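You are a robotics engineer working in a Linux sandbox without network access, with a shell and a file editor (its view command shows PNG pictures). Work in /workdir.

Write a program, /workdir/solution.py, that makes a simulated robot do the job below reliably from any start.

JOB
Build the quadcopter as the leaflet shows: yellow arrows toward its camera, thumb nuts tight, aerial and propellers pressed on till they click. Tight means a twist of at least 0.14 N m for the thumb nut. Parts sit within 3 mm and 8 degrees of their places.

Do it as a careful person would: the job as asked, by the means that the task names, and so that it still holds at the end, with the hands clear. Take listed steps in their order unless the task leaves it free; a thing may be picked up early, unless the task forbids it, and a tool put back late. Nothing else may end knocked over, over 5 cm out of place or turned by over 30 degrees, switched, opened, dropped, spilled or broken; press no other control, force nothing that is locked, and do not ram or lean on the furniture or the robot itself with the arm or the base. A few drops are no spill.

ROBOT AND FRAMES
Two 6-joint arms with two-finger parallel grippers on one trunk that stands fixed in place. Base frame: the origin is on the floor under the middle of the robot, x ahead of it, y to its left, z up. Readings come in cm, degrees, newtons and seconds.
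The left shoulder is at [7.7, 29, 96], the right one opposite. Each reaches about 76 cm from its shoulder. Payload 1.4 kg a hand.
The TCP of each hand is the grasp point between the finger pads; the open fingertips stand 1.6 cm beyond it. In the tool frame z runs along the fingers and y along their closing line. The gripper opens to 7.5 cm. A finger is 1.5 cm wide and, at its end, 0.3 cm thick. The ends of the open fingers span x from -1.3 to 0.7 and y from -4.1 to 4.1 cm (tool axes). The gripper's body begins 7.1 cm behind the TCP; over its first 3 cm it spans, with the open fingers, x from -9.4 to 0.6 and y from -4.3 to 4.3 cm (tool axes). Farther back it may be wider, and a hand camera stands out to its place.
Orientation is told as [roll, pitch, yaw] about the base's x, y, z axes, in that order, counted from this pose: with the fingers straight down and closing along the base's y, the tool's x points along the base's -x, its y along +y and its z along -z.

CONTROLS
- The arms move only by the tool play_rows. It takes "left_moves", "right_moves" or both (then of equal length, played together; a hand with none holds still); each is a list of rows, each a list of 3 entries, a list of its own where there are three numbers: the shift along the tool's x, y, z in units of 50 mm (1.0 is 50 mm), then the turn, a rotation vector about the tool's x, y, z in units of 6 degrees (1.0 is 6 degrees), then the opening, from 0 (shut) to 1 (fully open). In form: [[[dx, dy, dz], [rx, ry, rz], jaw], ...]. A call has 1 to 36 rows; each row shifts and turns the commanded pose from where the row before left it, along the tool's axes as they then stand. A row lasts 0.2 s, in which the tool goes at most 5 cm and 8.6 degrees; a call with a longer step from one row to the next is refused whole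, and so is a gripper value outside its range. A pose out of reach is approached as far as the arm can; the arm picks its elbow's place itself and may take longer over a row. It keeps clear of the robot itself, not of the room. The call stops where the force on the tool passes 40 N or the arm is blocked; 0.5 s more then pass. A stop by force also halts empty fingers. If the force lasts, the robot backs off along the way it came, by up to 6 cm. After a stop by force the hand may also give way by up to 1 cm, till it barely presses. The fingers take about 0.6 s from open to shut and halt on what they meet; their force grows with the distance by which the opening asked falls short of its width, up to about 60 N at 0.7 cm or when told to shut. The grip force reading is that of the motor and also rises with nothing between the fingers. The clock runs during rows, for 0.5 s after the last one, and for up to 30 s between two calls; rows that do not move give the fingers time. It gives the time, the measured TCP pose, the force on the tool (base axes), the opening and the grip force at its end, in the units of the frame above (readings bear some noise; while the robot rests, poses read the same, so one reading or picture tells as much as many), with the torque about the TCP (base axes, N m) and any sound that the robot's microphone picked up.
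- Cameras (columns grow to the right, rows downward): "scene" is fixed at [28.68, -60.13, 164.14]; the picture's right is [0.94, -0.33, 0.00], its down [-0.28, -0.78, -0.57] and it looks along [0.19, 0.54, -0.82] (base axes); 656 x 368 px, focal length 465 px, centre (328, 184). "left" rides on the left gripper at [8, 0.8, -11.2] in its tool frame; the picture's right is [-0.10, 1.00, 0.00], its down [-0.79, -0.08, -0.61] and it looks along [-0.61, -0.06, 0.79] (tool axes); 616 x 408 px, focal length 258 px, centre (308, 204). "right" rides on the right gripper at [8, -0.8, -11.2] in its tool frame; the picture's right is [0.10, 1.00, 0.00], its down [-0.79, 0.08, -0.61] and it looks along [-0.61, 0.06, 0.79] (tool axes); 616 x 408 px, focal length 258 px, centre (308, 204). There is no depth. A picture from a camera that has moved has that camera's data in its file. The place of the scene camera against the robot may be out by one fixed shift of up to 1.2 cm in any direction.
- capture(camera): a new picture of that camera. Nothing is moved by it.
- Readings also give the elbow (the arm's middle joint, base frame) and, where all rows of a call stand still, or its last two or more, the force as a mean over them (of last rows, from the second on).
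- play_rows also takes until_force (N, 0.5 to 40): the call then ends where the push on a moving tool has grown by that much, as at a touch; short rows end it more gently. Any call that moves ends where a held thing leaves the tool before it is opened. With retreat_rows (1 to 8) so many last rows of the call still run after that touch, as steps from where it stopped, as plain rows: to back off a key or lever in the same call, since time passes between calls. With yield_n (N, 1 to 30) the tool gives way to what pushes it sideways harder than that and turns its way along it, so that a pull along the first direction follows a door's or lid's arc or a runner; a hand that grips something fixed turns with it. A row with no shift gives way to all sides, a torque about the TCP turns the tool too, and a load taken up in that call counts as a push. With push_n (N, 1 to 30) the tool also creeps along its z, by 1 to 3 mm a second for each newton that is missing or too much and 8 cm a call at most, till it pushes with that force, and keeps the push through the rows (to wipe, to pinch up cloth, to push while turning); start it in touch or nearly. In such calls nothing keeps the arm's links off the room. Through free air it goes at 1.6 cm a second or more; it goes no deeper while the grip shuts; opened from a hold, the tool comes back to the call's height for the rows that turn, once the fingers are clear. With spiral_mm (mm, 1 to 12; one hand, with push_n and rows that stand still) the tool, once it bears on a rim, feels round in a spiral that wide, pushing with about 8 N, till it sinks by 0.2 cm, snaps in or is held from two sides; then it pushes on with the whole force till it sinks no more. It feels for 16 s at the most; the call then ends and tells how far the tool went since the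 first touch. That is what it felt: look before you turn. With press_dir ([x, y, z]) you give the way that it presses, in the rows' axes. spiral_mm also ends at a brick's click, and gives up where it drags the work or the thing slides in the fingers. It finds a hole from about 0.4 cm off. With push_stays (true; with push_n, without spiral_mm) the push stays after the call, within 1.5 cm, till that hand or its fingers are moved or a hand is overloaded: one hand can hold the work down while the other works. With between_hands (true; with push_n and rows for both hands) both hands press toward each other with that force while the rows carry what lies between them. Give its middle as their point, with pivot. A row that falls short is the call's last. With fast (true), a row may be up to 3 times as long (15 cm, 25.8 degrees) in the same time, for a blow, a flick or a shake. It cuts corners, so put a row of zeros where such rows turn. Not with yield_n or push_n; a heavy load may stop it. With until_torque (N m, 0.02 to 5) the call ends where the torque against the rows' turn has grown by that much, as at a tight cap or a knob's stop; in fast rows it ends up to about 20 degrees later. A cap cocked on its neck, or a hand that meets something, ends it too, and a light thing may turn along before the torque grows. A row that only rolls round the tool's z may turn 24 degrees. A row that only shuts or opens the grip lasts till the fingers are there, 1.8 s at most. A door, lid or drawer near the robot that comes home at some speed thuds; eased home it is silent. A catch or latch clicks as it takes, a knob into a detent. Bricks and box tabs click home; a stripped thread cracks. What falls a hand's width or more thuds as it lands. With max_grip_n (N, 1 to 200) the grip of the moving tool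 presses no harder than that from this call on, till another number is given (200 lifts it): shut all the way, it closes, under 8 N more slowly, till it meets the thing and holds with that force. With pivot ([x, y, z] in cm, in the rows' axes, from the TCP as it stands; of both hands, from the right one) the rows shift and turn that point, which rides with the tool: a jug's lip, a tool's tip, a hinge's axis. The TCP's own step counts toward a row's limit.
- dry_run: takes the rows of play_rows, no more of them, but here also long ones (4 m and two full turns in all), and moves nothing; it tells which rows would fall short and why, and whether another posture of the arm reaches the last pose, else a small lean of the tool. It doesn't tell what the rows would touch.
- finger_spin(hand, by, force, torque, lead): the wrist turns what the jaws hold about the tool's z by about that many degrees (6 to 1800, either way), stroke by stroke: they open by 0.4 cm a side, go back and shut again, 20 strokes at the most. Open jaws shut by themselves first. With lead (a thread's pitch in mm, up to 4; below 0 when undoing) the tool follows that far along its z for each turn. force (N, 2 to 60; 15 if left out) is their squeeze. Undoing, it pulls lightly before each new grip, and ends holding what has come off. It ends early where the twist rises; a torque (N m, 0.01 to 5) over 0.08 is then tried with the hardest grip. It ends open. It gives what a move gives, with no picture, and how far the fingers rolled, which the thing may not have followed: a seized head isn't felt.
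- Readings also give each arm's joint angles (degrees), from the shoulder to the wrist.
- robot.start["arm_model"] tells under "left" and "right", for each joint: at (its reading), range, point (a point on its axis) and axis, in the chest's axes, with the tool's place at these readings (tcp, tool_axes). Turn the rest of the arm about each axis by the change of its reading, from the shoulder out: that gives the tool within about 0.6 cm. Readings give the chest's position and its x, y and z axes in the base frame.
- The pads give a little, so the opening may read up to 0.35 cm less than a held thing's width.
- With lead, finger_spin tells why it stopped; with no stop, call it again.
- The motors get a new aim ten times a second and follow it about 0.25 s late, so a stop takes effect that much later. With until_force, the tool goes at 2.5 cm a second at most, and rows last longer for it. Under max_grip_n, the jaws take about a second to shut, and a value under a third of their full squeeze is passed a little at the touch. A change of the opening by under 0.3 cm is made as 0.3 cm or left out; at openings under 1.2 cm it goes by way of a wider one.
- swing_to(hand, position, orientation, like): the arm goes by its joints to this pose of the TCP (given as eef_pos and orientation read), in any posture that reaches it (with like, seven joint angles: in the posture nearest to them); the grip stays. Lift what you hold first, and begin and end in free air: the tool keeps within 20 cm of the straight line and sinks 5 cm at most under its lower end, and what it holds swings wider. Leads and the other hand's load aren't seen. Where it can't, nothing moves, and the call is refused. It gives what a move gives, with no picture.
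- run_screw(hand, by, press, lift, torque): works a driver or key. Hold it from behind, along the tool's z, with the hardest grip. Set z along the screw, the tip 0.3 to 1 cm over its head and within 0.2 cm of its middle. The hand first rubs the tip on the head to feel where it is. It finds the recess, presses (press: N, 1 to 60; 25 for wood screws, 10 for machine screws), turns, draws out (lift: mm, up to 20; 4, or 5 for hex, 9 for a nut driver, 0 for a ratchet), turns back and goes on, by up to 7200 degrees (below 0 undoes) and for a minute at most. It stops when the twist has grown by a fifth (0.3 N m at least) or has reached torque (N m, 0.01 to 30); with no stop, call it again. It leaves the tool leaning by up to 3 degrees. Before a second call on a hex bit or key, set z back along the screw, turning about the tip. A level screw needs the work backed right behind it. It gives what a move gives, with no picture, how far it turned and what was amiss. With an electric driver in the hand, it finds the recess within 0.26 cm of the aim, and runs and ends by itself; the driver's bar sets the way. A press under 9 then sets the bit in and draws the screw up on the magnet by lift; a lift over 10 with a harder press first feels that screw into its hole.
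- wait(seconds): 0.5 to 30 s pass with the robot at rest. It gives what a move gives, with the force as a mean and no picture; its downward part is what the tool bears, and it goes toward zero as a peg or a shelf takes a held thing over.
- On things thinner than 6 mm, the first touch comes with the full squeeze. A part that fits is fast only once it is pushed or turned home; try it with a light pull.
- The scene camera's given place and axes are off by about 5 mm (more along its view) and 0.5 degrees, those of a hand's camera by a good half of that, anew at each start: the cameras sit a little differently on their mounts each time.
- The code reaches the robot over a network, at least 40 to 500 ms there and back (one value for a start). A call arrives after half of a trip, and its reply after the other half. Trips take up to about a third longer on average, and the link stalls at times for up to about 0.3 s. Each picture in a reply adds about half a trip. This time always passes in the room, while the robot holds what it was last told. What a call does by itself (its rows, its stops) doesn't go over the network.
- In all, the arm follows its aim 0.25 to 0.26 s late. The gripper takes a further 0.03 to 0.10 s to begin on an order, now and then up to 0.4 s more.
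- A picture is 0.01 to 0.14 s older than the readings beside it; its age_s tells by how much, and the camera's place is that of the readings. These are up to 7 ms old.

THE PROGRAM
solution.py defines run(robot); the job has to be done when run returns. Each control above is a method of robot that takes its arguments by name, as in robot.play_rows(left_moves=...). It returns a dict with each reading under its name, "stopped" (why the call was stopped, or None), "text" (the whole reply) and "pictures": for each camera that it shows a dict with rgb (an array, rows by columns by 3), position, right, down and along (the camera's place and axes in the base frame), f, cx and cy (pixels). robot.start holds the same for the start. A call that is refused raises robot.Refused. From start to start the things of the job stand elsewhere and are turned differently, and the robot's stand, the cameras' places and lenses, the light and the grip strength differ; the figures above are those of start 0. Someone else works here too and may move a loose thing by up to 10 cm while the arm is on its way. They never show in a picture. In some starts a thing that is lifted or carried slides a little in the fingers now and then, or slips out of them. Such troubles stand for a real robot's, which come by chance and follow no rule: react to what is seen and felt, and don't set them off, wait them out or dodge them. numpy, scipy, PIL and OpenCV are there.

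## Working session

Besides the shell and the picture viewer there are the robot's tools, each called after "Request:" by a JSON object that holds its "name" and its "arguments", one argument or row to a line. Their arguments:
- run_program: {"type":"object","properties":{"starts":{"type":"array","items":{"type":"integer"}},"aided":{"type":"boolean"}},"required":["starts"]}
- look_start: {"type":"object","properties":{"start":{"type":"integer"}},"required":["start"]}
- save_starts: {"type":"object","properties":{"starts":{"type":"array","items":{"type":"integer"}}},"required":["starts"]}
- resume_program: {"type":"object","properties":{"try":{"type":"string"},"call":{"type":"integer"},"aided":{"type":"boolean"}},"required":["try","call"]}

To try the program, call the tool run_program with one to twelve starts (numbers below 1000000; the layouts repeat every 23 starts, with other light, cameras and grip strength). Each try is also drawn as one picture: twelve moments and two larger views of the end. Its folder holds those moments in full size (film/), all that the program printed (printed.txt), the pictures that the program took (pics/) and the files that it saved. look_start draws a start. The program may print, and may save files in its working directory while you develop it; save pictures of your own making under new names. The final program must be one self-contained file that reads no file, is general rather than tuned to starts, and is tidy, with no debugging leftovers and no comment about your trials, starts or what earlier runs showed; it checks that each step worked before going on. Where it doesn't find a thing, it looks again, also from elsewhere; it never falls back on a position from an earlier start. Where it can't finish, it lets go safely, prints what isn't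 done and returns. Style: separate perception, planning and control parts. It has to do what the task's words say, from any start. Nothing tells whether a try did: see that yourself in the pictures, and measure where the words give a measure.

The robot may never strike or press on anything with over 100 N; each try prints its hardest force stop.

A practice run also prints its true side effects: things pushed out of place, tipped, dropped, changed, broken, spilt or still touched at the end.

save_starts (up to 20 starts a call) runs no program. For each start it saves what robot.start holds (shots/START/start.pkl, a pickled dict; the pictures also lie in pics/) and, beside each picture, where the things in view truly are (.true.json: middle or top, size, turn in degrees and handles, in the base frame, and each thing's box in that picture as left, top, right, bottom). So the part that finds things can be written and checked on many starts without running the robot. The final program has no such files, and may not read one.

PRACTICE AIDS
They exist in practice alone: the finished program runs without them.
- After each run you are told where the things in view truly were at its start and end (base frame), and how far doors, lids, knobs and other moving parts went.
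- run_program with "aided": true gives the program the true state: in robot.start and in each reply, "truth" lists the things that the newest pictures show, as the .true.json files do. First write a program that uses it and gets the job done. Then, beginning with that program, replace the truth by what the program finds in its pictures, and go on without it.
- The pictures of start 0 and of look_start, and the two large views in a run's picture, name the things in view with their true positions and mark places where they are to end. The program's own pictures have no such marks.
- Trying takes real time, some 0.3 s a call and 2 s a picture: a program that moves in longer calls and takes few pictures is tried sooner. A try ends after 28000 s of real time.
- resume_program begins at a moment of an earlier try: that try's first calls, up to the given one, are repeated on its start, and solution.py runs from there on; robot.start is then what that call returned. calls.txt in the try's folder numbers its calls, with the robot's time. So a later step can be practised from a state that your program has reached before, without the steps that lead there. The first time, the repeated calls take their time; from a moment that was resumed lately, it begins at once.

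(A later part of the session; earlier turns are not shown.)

View /tmp/m.png

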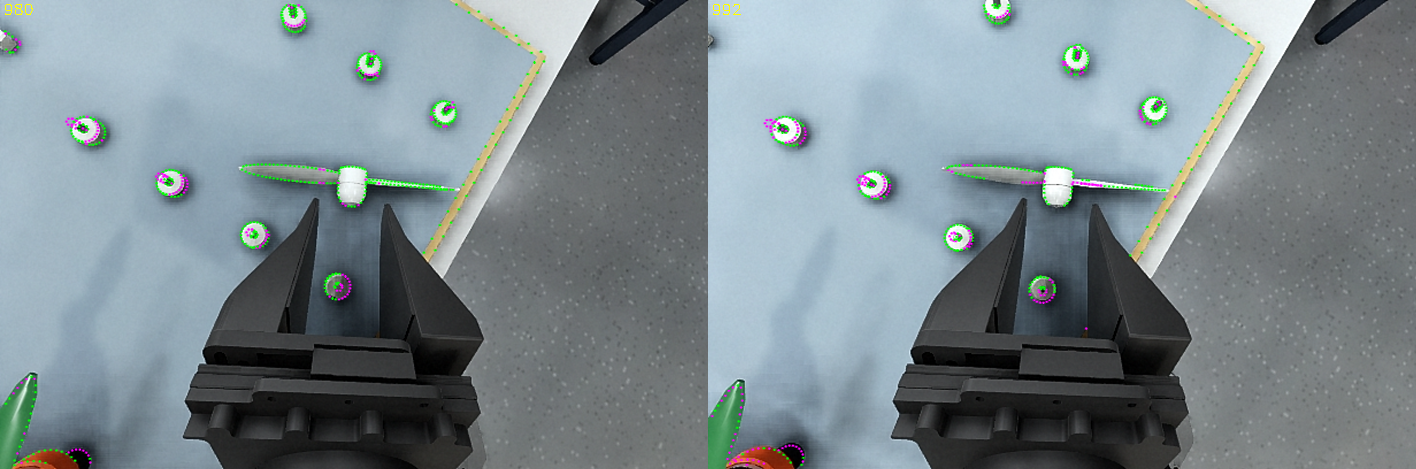

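```bash
cd /workdir; wc -l src/*.py; cat src/60_plan.py
```

```text
   224 src/10_geometry.py
   272 src/20_parts.py
   179 src/30_kinematics.py
   195 src/40_views.py
   206 src/45_fit.py
   294 src/50_find.py
   129 src/55_scene.py
   659 src/60_plan.py
   214 src/70_control.py
   513 src/80_job.py
  2885 total


# =================================================================================== planning: room

def tool_pose(position, bearing, lean, spin=0.0):
    """The fingers lean from straight down toward a bearing, and are then spun about their own axis."""
    return moved(turn(Z, bearing) @ turn(Y, -np.asarray(lean)) @ pose(FINGERS_DOWN) @ turn(Z, spin), position)


def thinned(points, spacing):
    return points[np.unique(np.round(points / spacing), axis=0, return_index=True)[1]]


CAMERA = box((-1.5, 1.5), (-2.2, 2.2), (-2.6, 0.2), "dark").placed(shift(8, 0, -11.2) @ turn(Y, rad(-37.7)))
HAND = Shape([*PALM.solids, CAMERA, box((-2, 8.5), (-0.8, 0.8), (-13.3, -11.7), "dark"),
              rod(3.6, (-20, -13), "dark", at=(-4.4, 0), sides=8)], spacing=0.5)


def hand_clouds():
    """Points on the fingertips, the fingers and the rest of the hand, each with the side that it opens to."""
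    finger = FINGERS[0]
    end, root = (np.array([(x, y, z) for x in (least, 0.6) for y in (inner, outer)]) for z, least, inner, outer in FINGER_SECTIONS[:2])
    faces = np.linspace((end[:2] + end[2:]) / 2, (root[:2] + root[2:]) / 2, 4)[1:]
    tip = np.vstack([rows.reshape(-1, 3) for rows in (np.linspace(end, root, 10), np.linspace(end[:2], end[2:], 5)[1:-1], faces)])
    shank = thinned(finger.cloud[finger.cloud[:, 2] < -1.2], 1.2)
    rest = np.vstack([CAMERA.corners, thinned(HAND.cloud, 2.2)])
    pairs = [np.vstack([np.c_[points * [1, side, 1], np.full(len(points), side / 2)] for side in (1, -1)]) for points in (tip, shank)]
    return *pairs, np.c_[rest, np.zeros(len(rest))]


FINGERTIPS, SHANKS, HAND_BULK = hand_clouds()
LINE_OF_SIGHT = np.linspace(CAMERA.corners.mean(0), Z, 14)[:-3]


def finger_points(width):
    points = np.vstack([FINGERTIPS, SHANKS])
    return points[:, :3] + points[:, 3:] * Y * width


# What stands round the mat, in its axes: the table, the leaflet behind the mat, and room for other things.
SURROUNDINGS = Shape([box((-21.5, 40), (-60, 60), (-1, TABLE_TOP - MAT_TOP), "white"), box((29, 40), (-60, 60), (0, 30), "white"),
                      Solid([(x, y, z) for x, z in ((21.5, 0), (40, 0), (29, 28), (40, 28)) for y in (-20, 20)], "white"),
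                      *(box((-21, 40), (56 * side, 60 * side), (0, 10), "white") for side in (1, -1))], spacing=20)


class Relief:
    """The heights of bodies on a grid, once for each of three margins round them."""
    CELL, MARGINS, LOW, SIZE = 0.1, (1, 4, 10), np.array([15, -80]), (950, 1600)

    def __init__(self, bodies):
        self.heights = np.zeros((len(self.MARGINS), *self.SIZE), np.float32)
        for body in bodies:
            (i, j), patch = self._patch(body.shape, body.pose.tobytes())
            field = self.heights[:, i:i + patch.shape[1], j:j + patch.shape[2]]
            np.maximum(field, patch[:, :field.shape[1], :field.shape[2]], out=field)

    @classmethod
    @functools.lru_cache(200)
    def _patch(cls, shape, packed_pose):
        """The first cell and the heights of the piece of the grid that one body covers."""
        at = moved(np.frombuffer(packed_pose).reshape(4, 4), np.r_[-cls.LOW, 0])
        cells = apply(at, shape.corners)[:, :2] / cls.CELL
        first = np.maximum(cells.min(0) - max(cls.MARGINS) - 1, 0).astype(int)
        heights = np.zeros(np.maximum(cells.max(0) + max(cls.MARGINS) + 2 - first, 1).astype(int), np.float32)
        normals = shape.normals @ at[:3, :3].T
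        planes = np.split(np.c_[normals, shape.levels + normals @ at[:3, 3]], shape.starts[1:])
        for solid, own in zip(shape.solids, planes):
            corners, own = apply(at, solid.corners), own[own[:, 2] > 0.15]
            outline = cv2.convexHull(np.round(8 * (corners[:, :2] / cls.CELL - first - 0.5))[:, ::-1].astype(np.int32))
            i, j = np.nonzero(cv2.fillConvexPoly(np.zeros(heights.shape, np.uint8), outline, 1, shift=3))
            tops = (own[:, 3] - (np.c_[i, j] + first + 0.5) * cls.CELL @ own[:, :2].T) / own[:, 2]
            heights[i, j] = np.maximum(heights[i, j], tops.min(1, initial=corners[:, 2].max()))
        discs = [cv2.getStructuringElement(cv2.MORPH_ELLIPSE, (2 * margin + 1,) * 2) for margin in cls.MARGINS]
        return first, np.array([cv2.dilate(heights, disc) for disc in discs])

    def gaps(self, poses, points, margins, widths=0.0):
        """For each margin and pose, the least height of the points over the relief.

        A fourth column of the points tells what share of the width they move along y.
        """
        points = np.c_[points[:, :3], np.ones(len(points)), points[:, 3:].sum(1)].T.astype(np.float32)
        rows = np.concatenate([poses[:, :3], poses[:, :3, 1:2] * np.reshape(widths, (-1, 1, 1))], 2).astype(np.float32)
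        rows[:, :2, 3] -= self.LOW
        rows[:, :2] /= self.CELL
        gaps = np.zeros((len(margins), len(poses)))
        for first in range(0, len(poses), 1000):
            x, y, z = np.swapaxes(rows[first:first + 1000], 0, 1) @ points
            cells = x.astype(np.int32) * self.SIZE[1] + y.astype(np.int32)
            gaps[:, first:first + 1000] = [(z - self.heights[k].take(cells, mode="clip")).min(1) for k in margins]
        return gaps

    def hand_cost(self, tools, widths, openings):
        """How tight it is for a hand to come straight down to these poses and shut; infinite where it would touch."""
        costs, rows = np.zeros(len(tools)), np.arange(len(tools))
        checks = [(FINGERTIPS, openings, (0, 1, 2), 0.12, 0.4), (HAND_BULK, openings, (2,), 0.4, 2),
                  (SHANKS, openings, (1, 2), 0.2, 0.6), (FINGERTIPS, widths, (0,), 0.12, 0.13)]
        for cloud, apart, margins, least, ample in checks:
            gaps = self.gaps(tools[rows], cloud, margins, apart[rows])
            costs[rows] += np.where(gaps[0] < least, np.inf, 0.5 * np.clip((ample - gaps) / (ample - least), 0, 1).sum(0))
            rows = rows[np.isfinite(costs[rows])]
        return costs

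    def sight_cost(self, tools):
        """How badly a hand's camera sees what the fingers are to take at these poses: hidden, or from too low."""
        hidden = np.clip(-self.gaps(moved(tools, 1.3 * Z), LINE_OF_SIGHT, [2])[0], 0, 1)
        return 3 * hidden + 8 * np.maximum(-tools[:, 2, 0] - 0.64, 0) ** 1.5

    def part_cost(self, kind, poses):
        """Infinite where a part that comes straight down to these poses would be too near to something."""
        return np.where(self.gaps(poses, kind.shape.cloud, [1])[0] > -0.1, 0, np.inf)


# A nut is turned so far to start it on its thread, and then by strokes of so many rows of this step.
FIRST_TWIST, STROKE_ROWS, STROKE_STEP = rad(24), [2, 3, 4, 5], rad(8)


def reach_cost(chain, tools, rise=3.0):
    """How near to the arm's limits it is to be at these poses, and so far over them."""
    room = chain.room(tools)
    rows = room > 0.2
    room[rows] = np.minimum(room[rows], chain.room(moved(tools[rows], rise * Z)) + 0.2)
    return np.where(room > 0.2, 0.3 * np.maximum(3.5 - room, 0) + np.maximum(1.5 - room, 0) ** 2, np.inf)


def strain_cost(chain, tools):
    """How ill the arm's posture suits work in touch at these poses: nearly straight, or with the wrist near a limit."""
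    sideways = np.abs(chain.joints_for(tools)[:, 4] - np.pi / 2)
    return np.maximum(3.5 - chain.room(tools), 0) ** 2 / 3 + (np.maximum(sideways - rad(40), 0) / rad(15)) ** 2


def repeat_cost(tried, tools):
    """How like these poses are to those that have been tried."""
    return sum(1.5 * np.exp(-np.sum((offset(tool, tools) / np.r_[[1.5] * 3, rad([25] * 3)]) ** 2, -1)) for tool in tried)


def twist_cost(chain, tools, axes, angle):
    """How hard it is for the arm to turn its tool clockwise by this angle, from these poses and about uprights through these points."""
    ends = turn(Z, -angle, axes) @ tools
    swing = np.abs(chain.joints_for(ends) - chain.joints_for(tools))[:, 1:4].max(1) / angle
    return reach_cost(chain, ends, 1) + strain_cost(chain, ends) + strain_cost(chain, tools) + 2 * swing ** 2


def push_cost(chain, kind, poses, tools):
    """How hard it is for the arm to press a part home, or to screw it on, with its tool at these poses."""
    if kind is NUT:
        return twist_cost(chain, tools, poses[:, :3, 3], FIRST_TWIST)
    joints = chain.joints_for(tools)
    lead = kind.push * chain.lead(joints, (inverse(tools) @ poses)[:, :3, 3], kind in PROPELLERS)
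    beyond = np.maximum(chain.limits[:, 0] - joints - 1.3 * lead, joints + 1.3 * lead - chain.limits[:, 1])
    return (np.abs(lead).max(1) / rad(8)) ** 2 + np.maximum(beyond, 0).sum(1) / rad(2)


# ================================================================================== planning: grips

# A way to hold a part: the tool's pose and the point between the pads in the part's axes, the width
# there, the cost, and what it adds to the cost to fit the part with this grip.
Grip = collections.namedtuple("Grip", "pose site width cost fitting")
LEANS = [-45, -40, -30, -20, -10, 0, 10, 20, 30, 35, 40, 45, 50, 55, 60]


def handle(site, bearings, width, depths, leans=LEANS, cost=0.0, fitting=0.0, axes=np.eye(4)):
    """Grips on a site of a part, from bearings and with leans in degrees, and with the fingertips so far past it."""
    return [Grip(moved(axes @ tool_pose((0, 0, 0), rad(bearing), rad(lean)), site) @ shift(0.38 * max(depth, 0), 0, depth - 1.55),
                 site, width, cost + 1.2 * (max(depths) - depth), fitting + 0.3 * ((lean - 15) / 25) ** 2)
            for bearing in bearings for lean in leans for depth in depths]


def end_handle(site, width, depths, cost, pitch=0.0):
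    """Grips that shut along a part's z, or so far off it, while it lies on its side."""
    return [grip for side in (1, -1) for grip in handle(site, (0, 180), width, depths, LEANS, cost, np.inf, turn(X, pitch + side * np.pi / 2))]


def handles_of(kind):
    along, across, all_round, over = (0, 180), (90, 270), range(0, 360, 30), range(-140, 141, 5)
    if kind in (ORANGE_ARM, BLUE_ARM):
        return [*(grip for x, fitting in ((2.4, 0), (3.6, 0.4), (6.0, 2.5)) for grip in handle((x, 0, 0.45), along, 1.56, (0.45, 0.7, 1.0), fitting=fitting)),
                *handle((-1, 0, 0.6), along, 1.62, (0.1, 0.4), cost=2, fitting=np.inf),
                *handle((MOTOR_OUT, 0, 1.75), all_round, 2.72, [0.2], LEANS[3:], 0.7, 6),
                *handle((MOTOR_OUT, 0, 1.9), across, 2.72, (0.4, 0.9), over[::2], 1, np.inf),
                *handle((MOTOR_OUT, 0, -0.9), across, 1.55, [0.4], range(-180, 180, 10), 1, np.inf)]
    if kind is POWER_BOARD:
        return [grip for bearing, width in zip(range(0, 360, 90), (3.22, 3.36) * 2) for back, cost in ((0, 0), (1.1, 0.7))
                for grip in handle(apply(turn(Z, rad(bearing)), (-back, 0, 1.1)), [bearing], width, (-0.1, 0.15, 0.5), cost=cost)]
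    if kind is DECK:
        return [*(grip for x in (0, -1.5, 1.5) for grip in handle((x, 0, 1.2), along, 3.0, (0, 0.25, 0.55), cost=0.5 * abs(x))),
                *handle((0, 0, 1.2), across, 5.0, (0, 0.25, 0.55), cost=0.3),
                *handle((-SOCKET_BACK, 0, 2.5), all_round, 1.52, (-0.1, 0.35), LEANS[5:], 0.8, 1.5)]
    if kind is SPACER:
        return handle((0, 0, 1.55), [0], 1.27, (0.2, 0.5, 0.8), over)
    if kind is NUT:
        return handle((0, 0, 0.85), [0], 2.1, (0, 0.2, 0.45), over)
    if kind is AERIAL:
        pin_in_sight, pin_hidden = [lean for lean in over if lean >= 15], [lean for lean in over if lean < 15]
        return [*(grip for leans, fitting in ((pin_in_sight, 0), (pin_hidden, np.inf))
                  for grip in handle((0, 0, 5.85), [0], 3.8, (0.5, 1.0, 1.4), leans, 0, fitting)),
                *handle((0, 0, 1.45), [0], 1.24, (-0.1, 0.3), over, 1, np.inf),
                *handle((0, 0, 3.2), [0], 0.6, [0.4], over, 1.2, np.inf), *end_handle((0, 1.2, 6.03), 1.49, (0.1, 0.5), 1.2)]
    return [*handle((0, 0, 0.85), along, 1.57, (0.1, 0.3, 0.55)),
            *(grip for z, cost in ((1.35, 0.5), (1.55, 0.7), (1.75, 1.1))
              for grip in handle((0, 0, z), across, 1.57, (0, 0.4), [*range(-100, 30, 10), *range(30, 101, 5)], cost, 2.5)),
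            *end_handle((0, 0, 1), 2.0, (-0.1, 0.3), 1),
            *(grip for side in (1, -1) for grip in end_handle((2.6 * side, 0, 0.54), 0.2, (-0.1, 0.3), 2.5, side * BLADE_PITCH[kind.name]))]


# Rows of grips that can be used: the gripped part's pose, the grip's number, and the hand's pose, width and opening.
Options = collections.namedtuple("Options", "poses grips tools widths openings costs")


class Grips:
    """The ways of holding one kind of part. Its twins are the turns that leave it as it is."""
    PLAY, LEAST_PLAY = 0.45, 0.25
    PLAY_COSTS = {LEAST_PLAY: 2.0, 0.5: 0.6, 0.85: 0.0, 1.4: 0.0}

    def __init__(self, kind):
        self.kind = kind
        self.poses, self.sites, self.widths, self.costs, self.fitting = map(np.array, zip(*filter(self._shuts, handles_of(kind))))
        spins = turn(Z, rad(np.arange(0, 360, 15.0)))
        self.twins = (kind.symmetries[:, None] @ spins).reshape(-1, 4, 4) if kind.is_round else kind.symmetries

    def _shuts(self, grip):
        """Whether the fingers reach a grip's site before they meet the part elsewhere."""
        return self.kind.shape.depth(apply(grip.pose, finger_points(grip.width + 0.1))).max() < 0.1

    def at(self, poses, costs=0.0, play=PLAY):
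        """The grips from above on the part at each of these poses."""
        tools = poses[:, None] @ self.poses
        turns, grips = np.nonzero((tools[..., 2, 2] < -0.4) & (np.abs(tools[..., 2, 1]) < 0.6))
        costs = np.broadcast_to(costs, len(poses))[turns] + self.costs[grips]
        return Options(poses[turns], grips, tools[turns, grips], self.widths[grips], self.widths[grips] + 2 * play, costs)

    def loosely(self, at):
        """The grips on a part that lies so, with those that turn it a little as the fingers shut on it."""
        exact, rows = self.at(at @ self.twins), []
        sites, closing = apply(exact.poses, self.sites[exact.grips, None])[:, 0], exact.tools[:, :3, 1]
        slopes = np.arcsin(closing[:, 2])
        for levelling, twist, play in itertools.product((0, 1), rad([0, 12, -12, 24, -24, 33, -33]), self.PLAY_COSTS):
            needed = (np.abs(slopes) > 0.04 * levelling - 1e-6) & (np.abs(slopes) < 0.5 + (1 - levelling)) & (play < 1 + 3 * abs(twist))
            step = turn(Z, twist, sites) @ turn(unit(np.cross(closing, Z)), -levelling * slopes, sites)
            costs = exact.costs + 4 * (abs(twist) + levelling * np.abs(slopes)) + self.PLAY_COSTS[play]
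            option = Options(step @ exact.poses, exact.grips, step @ exact.tools, exact.widths, exact.widths + 2 * play, costs)
            rows.append([column[needed & (option.openings < FULL_OPENING)] for column in option])
< truncated lines 254-442 >
...return table

    def _fittings(self, slots, ghosts):
        kind = slots[0].kind
        table, grips, fixed, loose = Table(kind), grips_of(kind), self.fixed_relief(ghosts), self.loose_relief()
        spins = rad(np.arange(0, 360, 15.0) if kind.is_round or kind in PROPELLERS else np.zeros(1))
        for slot in slots:
            goal = moved(slot.goal, slot.left_at * Z)
            found = grips.usable(grips.at(goal @ turn(Z, spins), play=Grips.LEAST_PLAY), goal, fixed, spun=True)
            crowding = loose.hand_cost(found.tools, found.widths, found.openings)
            costs = found.costs + np.minimum(crowding, self.CLEARING_COST) + grips.fitting[found.grips]
            costs += repeat_cost(slot.tried, found.tools)
            if kind is NUT:
                costs += fixed.hand_cost(turn(Z, -FIRST_TWIST, goal[:3, 3]) @ found.tools, found.widths, found.openings)
            for hand, chain in enumerate(self.scene.chains):
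                effort = reach_cost(chain, found.tools, slot.entry + 1.2) + push_cost(chain, kind, found.poses, found.tools)
                table.offer(hand, found.grips, costs + effort, lambda row: Leaving(moved(found.poses[row], -slot.left_at * Z), slot, None))
        return table

    def _add_spots(self, parts, goals, spots, ghosts, keep_clear=()):
        """Offers to the table of spots those from which further moves lead these parts to the goals."""
        scene, kind, layers = self.scene, parts[0].kind, []
        relief = self.fixed_relief([*ghosts, *scene.loose])
        crowded = Relief([*scene.holders, *scene.built, *scene.loose, *ghosts, *keep_clear])
        for rest in kind.rests[:kind.rests_on_mat]:
            steps = self._free_places(kind, rest, crowded)[:80 if kind.is_round else 300]
            if len(steps):
                taking = self._spot_table(kind, True, rest, steps, relief)
                alike = kind not in PROPELLERS or rest[2, 2] < 0.9
                layers.append((rest, steps, taking[0], *(taking if alike else self._spot_table(kind, False, rest, steps, relief))))
        for rest, steps, taking, leaving, poses in layers * 4:
            onward = (taking + np.minimum(goals.costs, spots.costs)).min((1, 2)) + self.MOVE_COST + 1.5 * (rest[2, 2] < 0.9)
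            carried = cdist(steps[:, :2, 3], [part.middle[:2] for part in parts]).min(1)
            totals = leaving + (onward + 0.025 * carried)[:, None, None]
            for hand, (best, costs) in enumerate(zip(totals.argmin(0), totals.min(0))):
                spots.offer(hand, np.arange(len(best)), costs, lambda row: Leaving(poses(best[row], hand, row), None, steps[best[row]] @ rest))

    def _free_places(self, kind, rest, relief):
        """Random shifts and turns that bring a part from its rest to where it lies free on the mat."""
        places = apply(self.scene.mat.pose, RANDOM.uniform([-16, -40, 0], [12, 40, 0], (3000, 3)))
        steps = shift(*places.T[:2]) @ turn(Z, RANDOM.uniform(-np.pi, np.pi, len(places)))
        corners = apply(steps @ rest, kind.shape.corners[::4])
        steps = steps[beyond_mat(self.scene.mat, corners.reshape(-1, 3)).reshape(len(steps), -1).max(1) < -1]
        return steps[relief.gaps(moved(steps @ rest, -MAT_TOP / 2 * Z), thinned(kind.shape.cloud, 0.8), [2])[0] > 0]

    def _spot_table(self, kind, taking, rest, steps, relief):
        """The cost for each spot, hand and grip, and a function that gives the pose of the part gripped so."""
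        grips, middle = grips_of(kind), shift(*self.scene.mat.pose[:2, 3])
        at = middle @ rest
        found = grips.usable(grips.at(at @ grips.twins) if taking else grips.lapsing(at), at, Relief([self.scene.mat]))
        steps = steps @ inverse(middle)
        tools = steps[:, None] @ found.tools
        reach = np.array([reach_cost(chain, tools.reshape(-1, 4, 4)).reshape(tools.shape[:2]) for chain in self.scene.chains])
        spots, rows = np.nonzero(np.isfinite(reach).any(0))
        room = relief.hand_cost(tools[spots, rows], found.widths[rows], found.openings[rows]) + found.costs[rows]
        room += relief.sight_cost(tools[spots, rows]) if taking else 0
        table = np.full((len(steps), len(SIDES), len(grips.poses)), np.inf)
        chosen = np.zeros(table.shape, int)
        for hand, costs in enumerate(room + reach[:, spots, rows]):
            order = np.argsort(-costs)
            cells = spots[order], hand, found.grips[rows[order]]
            table[cells], chosen[cells] = costs[order], rows[order]
        return table, lambda spot, hand, grip: steps[spot] @ found.poses[chosen[spot, hand, grip]]

    def stroke(self, slot):
        """The hand that can best give a seated nut clockwise strokes, and its poses on the way; the first is noted as tried."""
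        leans, axis = rad(np.arange(-20, 61, 5)), slot.goal[:3, 3]
        tips = np.c_[0.35 * np.sin(leans), 0 * leans, 0.35 + 0.55 * np.abs(np.sin(leans))]
        tools = shift(*axis) @ turn(Z, rad(np.arange(0, 360, 3.0))) @ (tool_pose(tips, 0, leans) @ shift(z=-1.55))[:, None]
        tools, rows = np.tile(tools.reshape(-1, 4, 4), (len(STROKE_ROWS), 1, 1)), np.repeat(STROKE_ROWS, tools[..., 0, 0].size)
        relief, widths = self.fixed_relief(self.scene.loose, slot.part), np.full(len(tools), 2 * NUT.shape.high[0])
        costs = np.mean([relief.hand_cost(turn(Z, -share * rows * STROKE_STEP, axis) @ tools, widths, widths + 2 * Grips.LEAST_PLAY)
                         for share in np.linspace(0, 1, 5)], 0)
        costs += 2 * tools[:, 2, 2] + 12 / rows + repeat_cost(slot.tried, tools) * slot.tightenings
        costs = np.array([costs + reach_cost(chain, tools) + twist_cost(chain, tools, axis, rows * STROKE_STEP) for chain in self.scene.chains])
        hand, best = np.unravel_index(costs.argmin(), costs.shape)
        if np.isinf(costs[hand, best]):
            raise ValueError(f"no hand can get at the {slot.name}")
        slot.tried.append(tools[best])
        return SIDES[hand], turn(Z, -STROKE_STEP * np.arange(rows[best] + 1), axis) @ tools[best]

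    @staticmethod
    def _best(kind, takings, leavings):
        totals, grips = takings.costs + leavings.costs, grips_of(kind)
        best = hand, grip = np.unravel_index(totals.argmin(), totals.shape)
        if np.isfinite(totals[best]):
            return Move(SIDES[hand], grips.poses[grip], grips.widths[grip], takings.ways[best], leavings.ways[best], totals[best])
        return None


# ================================================================================= planning: routes

# Balls round the hand and the wrist: x, y, z and radius in the tool's axes.
HAND_BALLS = np.array([(0, 0, 0, 1.9), (-1, 2.5, -1, 2.7), (-1, -2.5, -1, 2.7), (-3, 0, -4.5, 5.2), (-4.4, 0, -8, 6),
                       (-4.4, 0, -13, 4), (-4.4, 0, -17, 5), (8.6, 0, -12, 2.7), (3.5, 0, -12.5, 2.2)])
FOREARM_RADIUS, ARMS_APART = 4.5, 4.0
# Left hand's stations for the survey: x, y, z, and bearing, lean and spin in degrees.
SURVEY = [(60, 40, 92, -30, 30, 45), (54, 48, 88, -30, 15, 45), (48, 48, 88, 0, 0, 90), (36, 48, 88, -30, 30, 0),
          (42, 32, 88, 30, 15, -45), (60, 32, 92, 30, 30, 0), (54, 24, 92, 0, 15, 0), (42, 24, 88, 0, -10, 0),
          (36, 0, 92, 0, 15, 0), (48, 0, 92, -30, 15, 90), (54, 8, 92, -30, 15, 90), (60, 24, 92, -30, 15, 90)]


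def survey_stations(relief, scatter):
    """Pairs of poses; the right hand goes round the mirrored stations half a round later, which keeps the hands apart."""
    left = np.array(SURVEY, float)
    stations = np.vstack([left, np.roll(left * [1, -1, 1, -1, 1, -1], len(left) // 2, axis=0)])
    stations += scatter * RANDOM.uniform([-3, -3, 0, -8, -5, -15], [0, 3, 0, 8, 5, 15], stations.shape)
    tools = tool_pose(stations[:, :3], *rad(stations[:, 3:].T))
    tools[:, 2, 3] += np.clip(3 - relief.gaps(tools, np.vstack([FINGERTIPS, HAND_BULK]), [2], FULL_OPENING)[0], 0, 6)
    return zip(*np.split(tools, 2))


def approach(tool, height):
    """The pose so high over this one from which the fingers come in aslant, the more so the more they lean."""
    return moved(tool, height * Z - 1.4 * tool[:3, 2] * [1, 1, 0])


def lead_in(part, grasp):
    """From how far beside a grasp the fingers slide in: those that shut along a propeller's blades come from its dome."""
    return 0.6 * part.pose[:3, 2] * [1, 1, 0] * (part.kind in PROPELLERS and abs(grasp[0, 1]) > 0.8)


def home_pose(chain):
    return tool_pose((44, 40 * chain.sign, 96), 0, rad(15))


def aside_pose(chain):
    return tool_pose((30, 48 * chain.sign, 100), 0, rad(15))


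def paced(route, speed=1.0):
    """Thins a dense route out to one pose a row, easing in and out."""
    shifts = norm(np.diff(route[:, :3, 3], axis=0), axis=1) / 4.0
    turns = norm(rotvec(inverse(route[:-1]) @ route[1:]), axis=1) / rad(8)
    effort = np.r_[0, np.cumsum(np.maximum(shifts, turns))] / speed
    count = math.ceil(effort[-1] + 1.9)
    rates = np.minimum(np.minimum(np.arange(1, count + 1) * 0.35, (np.arange(count, 0, -1) - 0.6) * 0.35), 1)
    return route[np.minimum(np.searchsorted(effort, np.cumsum(rates) / rates.sum() * effort[-1]), len(route) - 1)]


def route_between(chain, start, goal, relief, load):
    """Rows of poses from start to goal: straight up, over the relief by even turns of the joints, straight down.

    The load holds the points of what is carried, in the tool's axes.
    """
    points = np.vstack([FINGERTIPS, SHANKS, HAND_BULK, np.c_[load, np.zeros(len(load))]])
    for level in np.arange(min(start[2, 3], goal[2, 3]), MAT_TOP + 30, 1.5):
        ends = np.array([moved(at, max(level - at[2, 3], 0) * Z) for at in (start, goal)])
        swing = chain.true_tool(np.linspace(*chain.joints_for(chain.reachable(ends)), 120))
        away = np.minimum(*(norm(swing[:, :3, 3] - at[:3, 3], axis=1) + 5 * angle_between(swing[:, :3, 0], at[:3, 0]) for at in ends))
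        gaps = np.minimum(*(relief.gaps(swing, points, [2], width)[0] for width in (0, FULL_OPENING)))
        if np.all(gaps > np.minimum(1 + 0.5 * away, 3)):
            break
    rise, descent = chain.reachable(blend(start, ends[0], 40)), chain.reachable(blend(ends[1], goal, 40))
    return paced(np.concatenate([[start], rise, swing[1:-1], descent]))


def arm_balls(chain, tools):
    """Balls round the forearm and the hand for each of these poses."""
    points = apply(chain.placement(), chain.forward(chain.joints_for(tools))[1])
    forearm = points[:, 2:3] + np.linspace(0, 1, 5)[:, None] * (points[:, 3:4] - points[:, 2:3])
    return np.concatenate([apply(tools, HAND_BALLS[:, :3]), forearm], 1), np.r_[HAND_BALLS[:, 3], [FOREARM_RADIUS] * 5]


def arm_gaps(chain, tools, other_chain, other_tools):
    """The gap between the two arms for each pair of their poses."""
    (a, radii), (b, other_radii) = arm_balls(chain, tools), arm_balls(other_chain, other_tools)
    distances = cdist(a.reshape(-1, 3), b.reshape(-1, 3)).reshape(*a.shape[:2], *b.shape[:2])
    return (distances - radii[:, None, None] - other_radii).min((1, 3))


def staggered(chains, routes):
    """The two routes with one of them delayed as little as keeps the arms apart, or None if nothing does."""
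    gaps = arm_gaps(chains[0], routes[0], chains[1], routes[1])
    clear = ndimage.minimum_filter(gaps, 3, mode="nearest") >= min(ARMS_APART, gaps[0, 0] - 0.7, gaps[-1, -1] - 0.7)
    lengths = np.array(gaps.shape)
    delays = [np.array([max(-k, 0), max(k, 0)]) for k in range(-lengths[1] - 1, lengths[0] + 2)]
    for delay in sorted(delays, key=lambda delay: ((lengths + delay).max(), delay.sum())):
        rows = np.clip(np.arange((lengths + delay).max())[:, None] - delay, 0, lengths - 1)
        if clear[rows[:, 0], rows[:, 1]].all():
            return [route[own] for route, own in zip(routes, rows.T)]
    return None


def viewpoints(chain, point, distances, slopes, relief):
    """Random free poses from which a hand's camera sees a point within these distances and slopes, and its lines of sight."""
    count = 5000
    bearings = heading(point - chain.foot) + RANDOM.uniform(-1.3, 1.3, count)
    lenses = tool_pose((0, 0, 0), bearings, RANDOM.uniform(-0.2, 0.9, count), RANDOM.uniform(-1.5, 1.5, count)) @ chain.mount
    sights = (lenses[:, :3, :3] @ unit(RANDOM.uniform([-0.75, -0.5, 1], [0.75, -0.22, 1], (count, 3)))[..., None])[..., 0]
    lenses[:, :3, 3] = point - RANDOM.uniform(*distances, (count, 1)) * sights
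    tools = lenses @ inverse(chain.mount)
    rows = np.flatnonzero((chain.room(tools) > 2) & (-sights[:, 2] > slopes[0]) & (-sights[:, 2] < slopes[1]))
    rows = rows[relief.gaps(tools[rows], np.vstack([FINGERTIPS, HAND_BULK]), [2], FULL_OPENING)[0] > 3]
    return tools[rows], point - lenses[rows, :3, 3]


def watch_pose(chain, present, point, other_chain, other_tools, other_width, relief, built, margin):
    """A pose clear of the other hand's, from which an idle hand's camera sees a point well past the first of these."""
    tools, sights = viewpoints(chain, point, (15, 30), (0.2, 0.8), relief)
    rows = arm_gaps(chain, tools, other_chain, other_tools).min(1) > ARMS_APART + margin
    if not rows.any():
        return None
    tools, sights = tools[rows], sights[rows]
    sideways = unit(np.cross(point - (other_tools[0] @ other_chain.mount)[:3, 3], Z))
    merits = np.abs(unit(sights) @ sideways) + 0.3 * unit(sights)[:, 2] - norm(sights, axis=1) / 25 - norm(tools[:, :3, 3] - present[:3, 3], axis=1) / 150
    marks = np.array([(0.7 * a, 0.7 * b, z) for a, b in CORNERS for z in (0, 1)] + [(0, 0, 0.2)] * 4)
    eyes, towards = np.repeat(point - sights, len(marks), 0), (sights[:, None] + marks).reshape(-1, 3)
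    hidden = np.zeros(len(eyes), bool)
    fingers = [Body(shape, other_tools[0] @ shift(y=side * other_width / 2)) for shape, side in zip(FINGERS, (1, -1))]
    for body in [Body(HAND, other_tools[0]), *fingers, *built]:
        hidden |= body.shape.cast(apply(inverse(body.pose), eyes), unit(towards) @ body.pose[:3, :3])[0] < norm(towards, axis=1) - 0.9
    return tools[np.argmax(merits - 2 * hidden.reshape(len(tools), -1).mean(1))]


def round_of(chains, point, count, relief):
    """So many pairs of poses from which the hands see a point from sides as different as can be."""
    choices, seen, pairs = [viewpoints(chain, point, (22, 34), (0.45, 1), relief) for chain in chains], [], []
    for _ in range(count):
        pair = [aside_pose(chain) for chain in chains]
        for own in np.argsort([norm(chain.foot - point) for chain in chains]):
            tools, sights = choices[own]
            rows = np.flatnonzero(arm_gaps(chains[own], tools, chains[1 - own], pair[1 - own][None])[:, 0] > ARMS_APART + 5)
            if len(rows):
                novelty = cdist(unit(sights[rows]), seen).min(1) if seen else 0
                best = rows[np.argmax(novelty - norm(sights[rows], axis=1) / 40)]
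                pair[own] = tools[best]
                seen.append(unit(sights[best]))
        pairs.append(pair)
    return pairs
```

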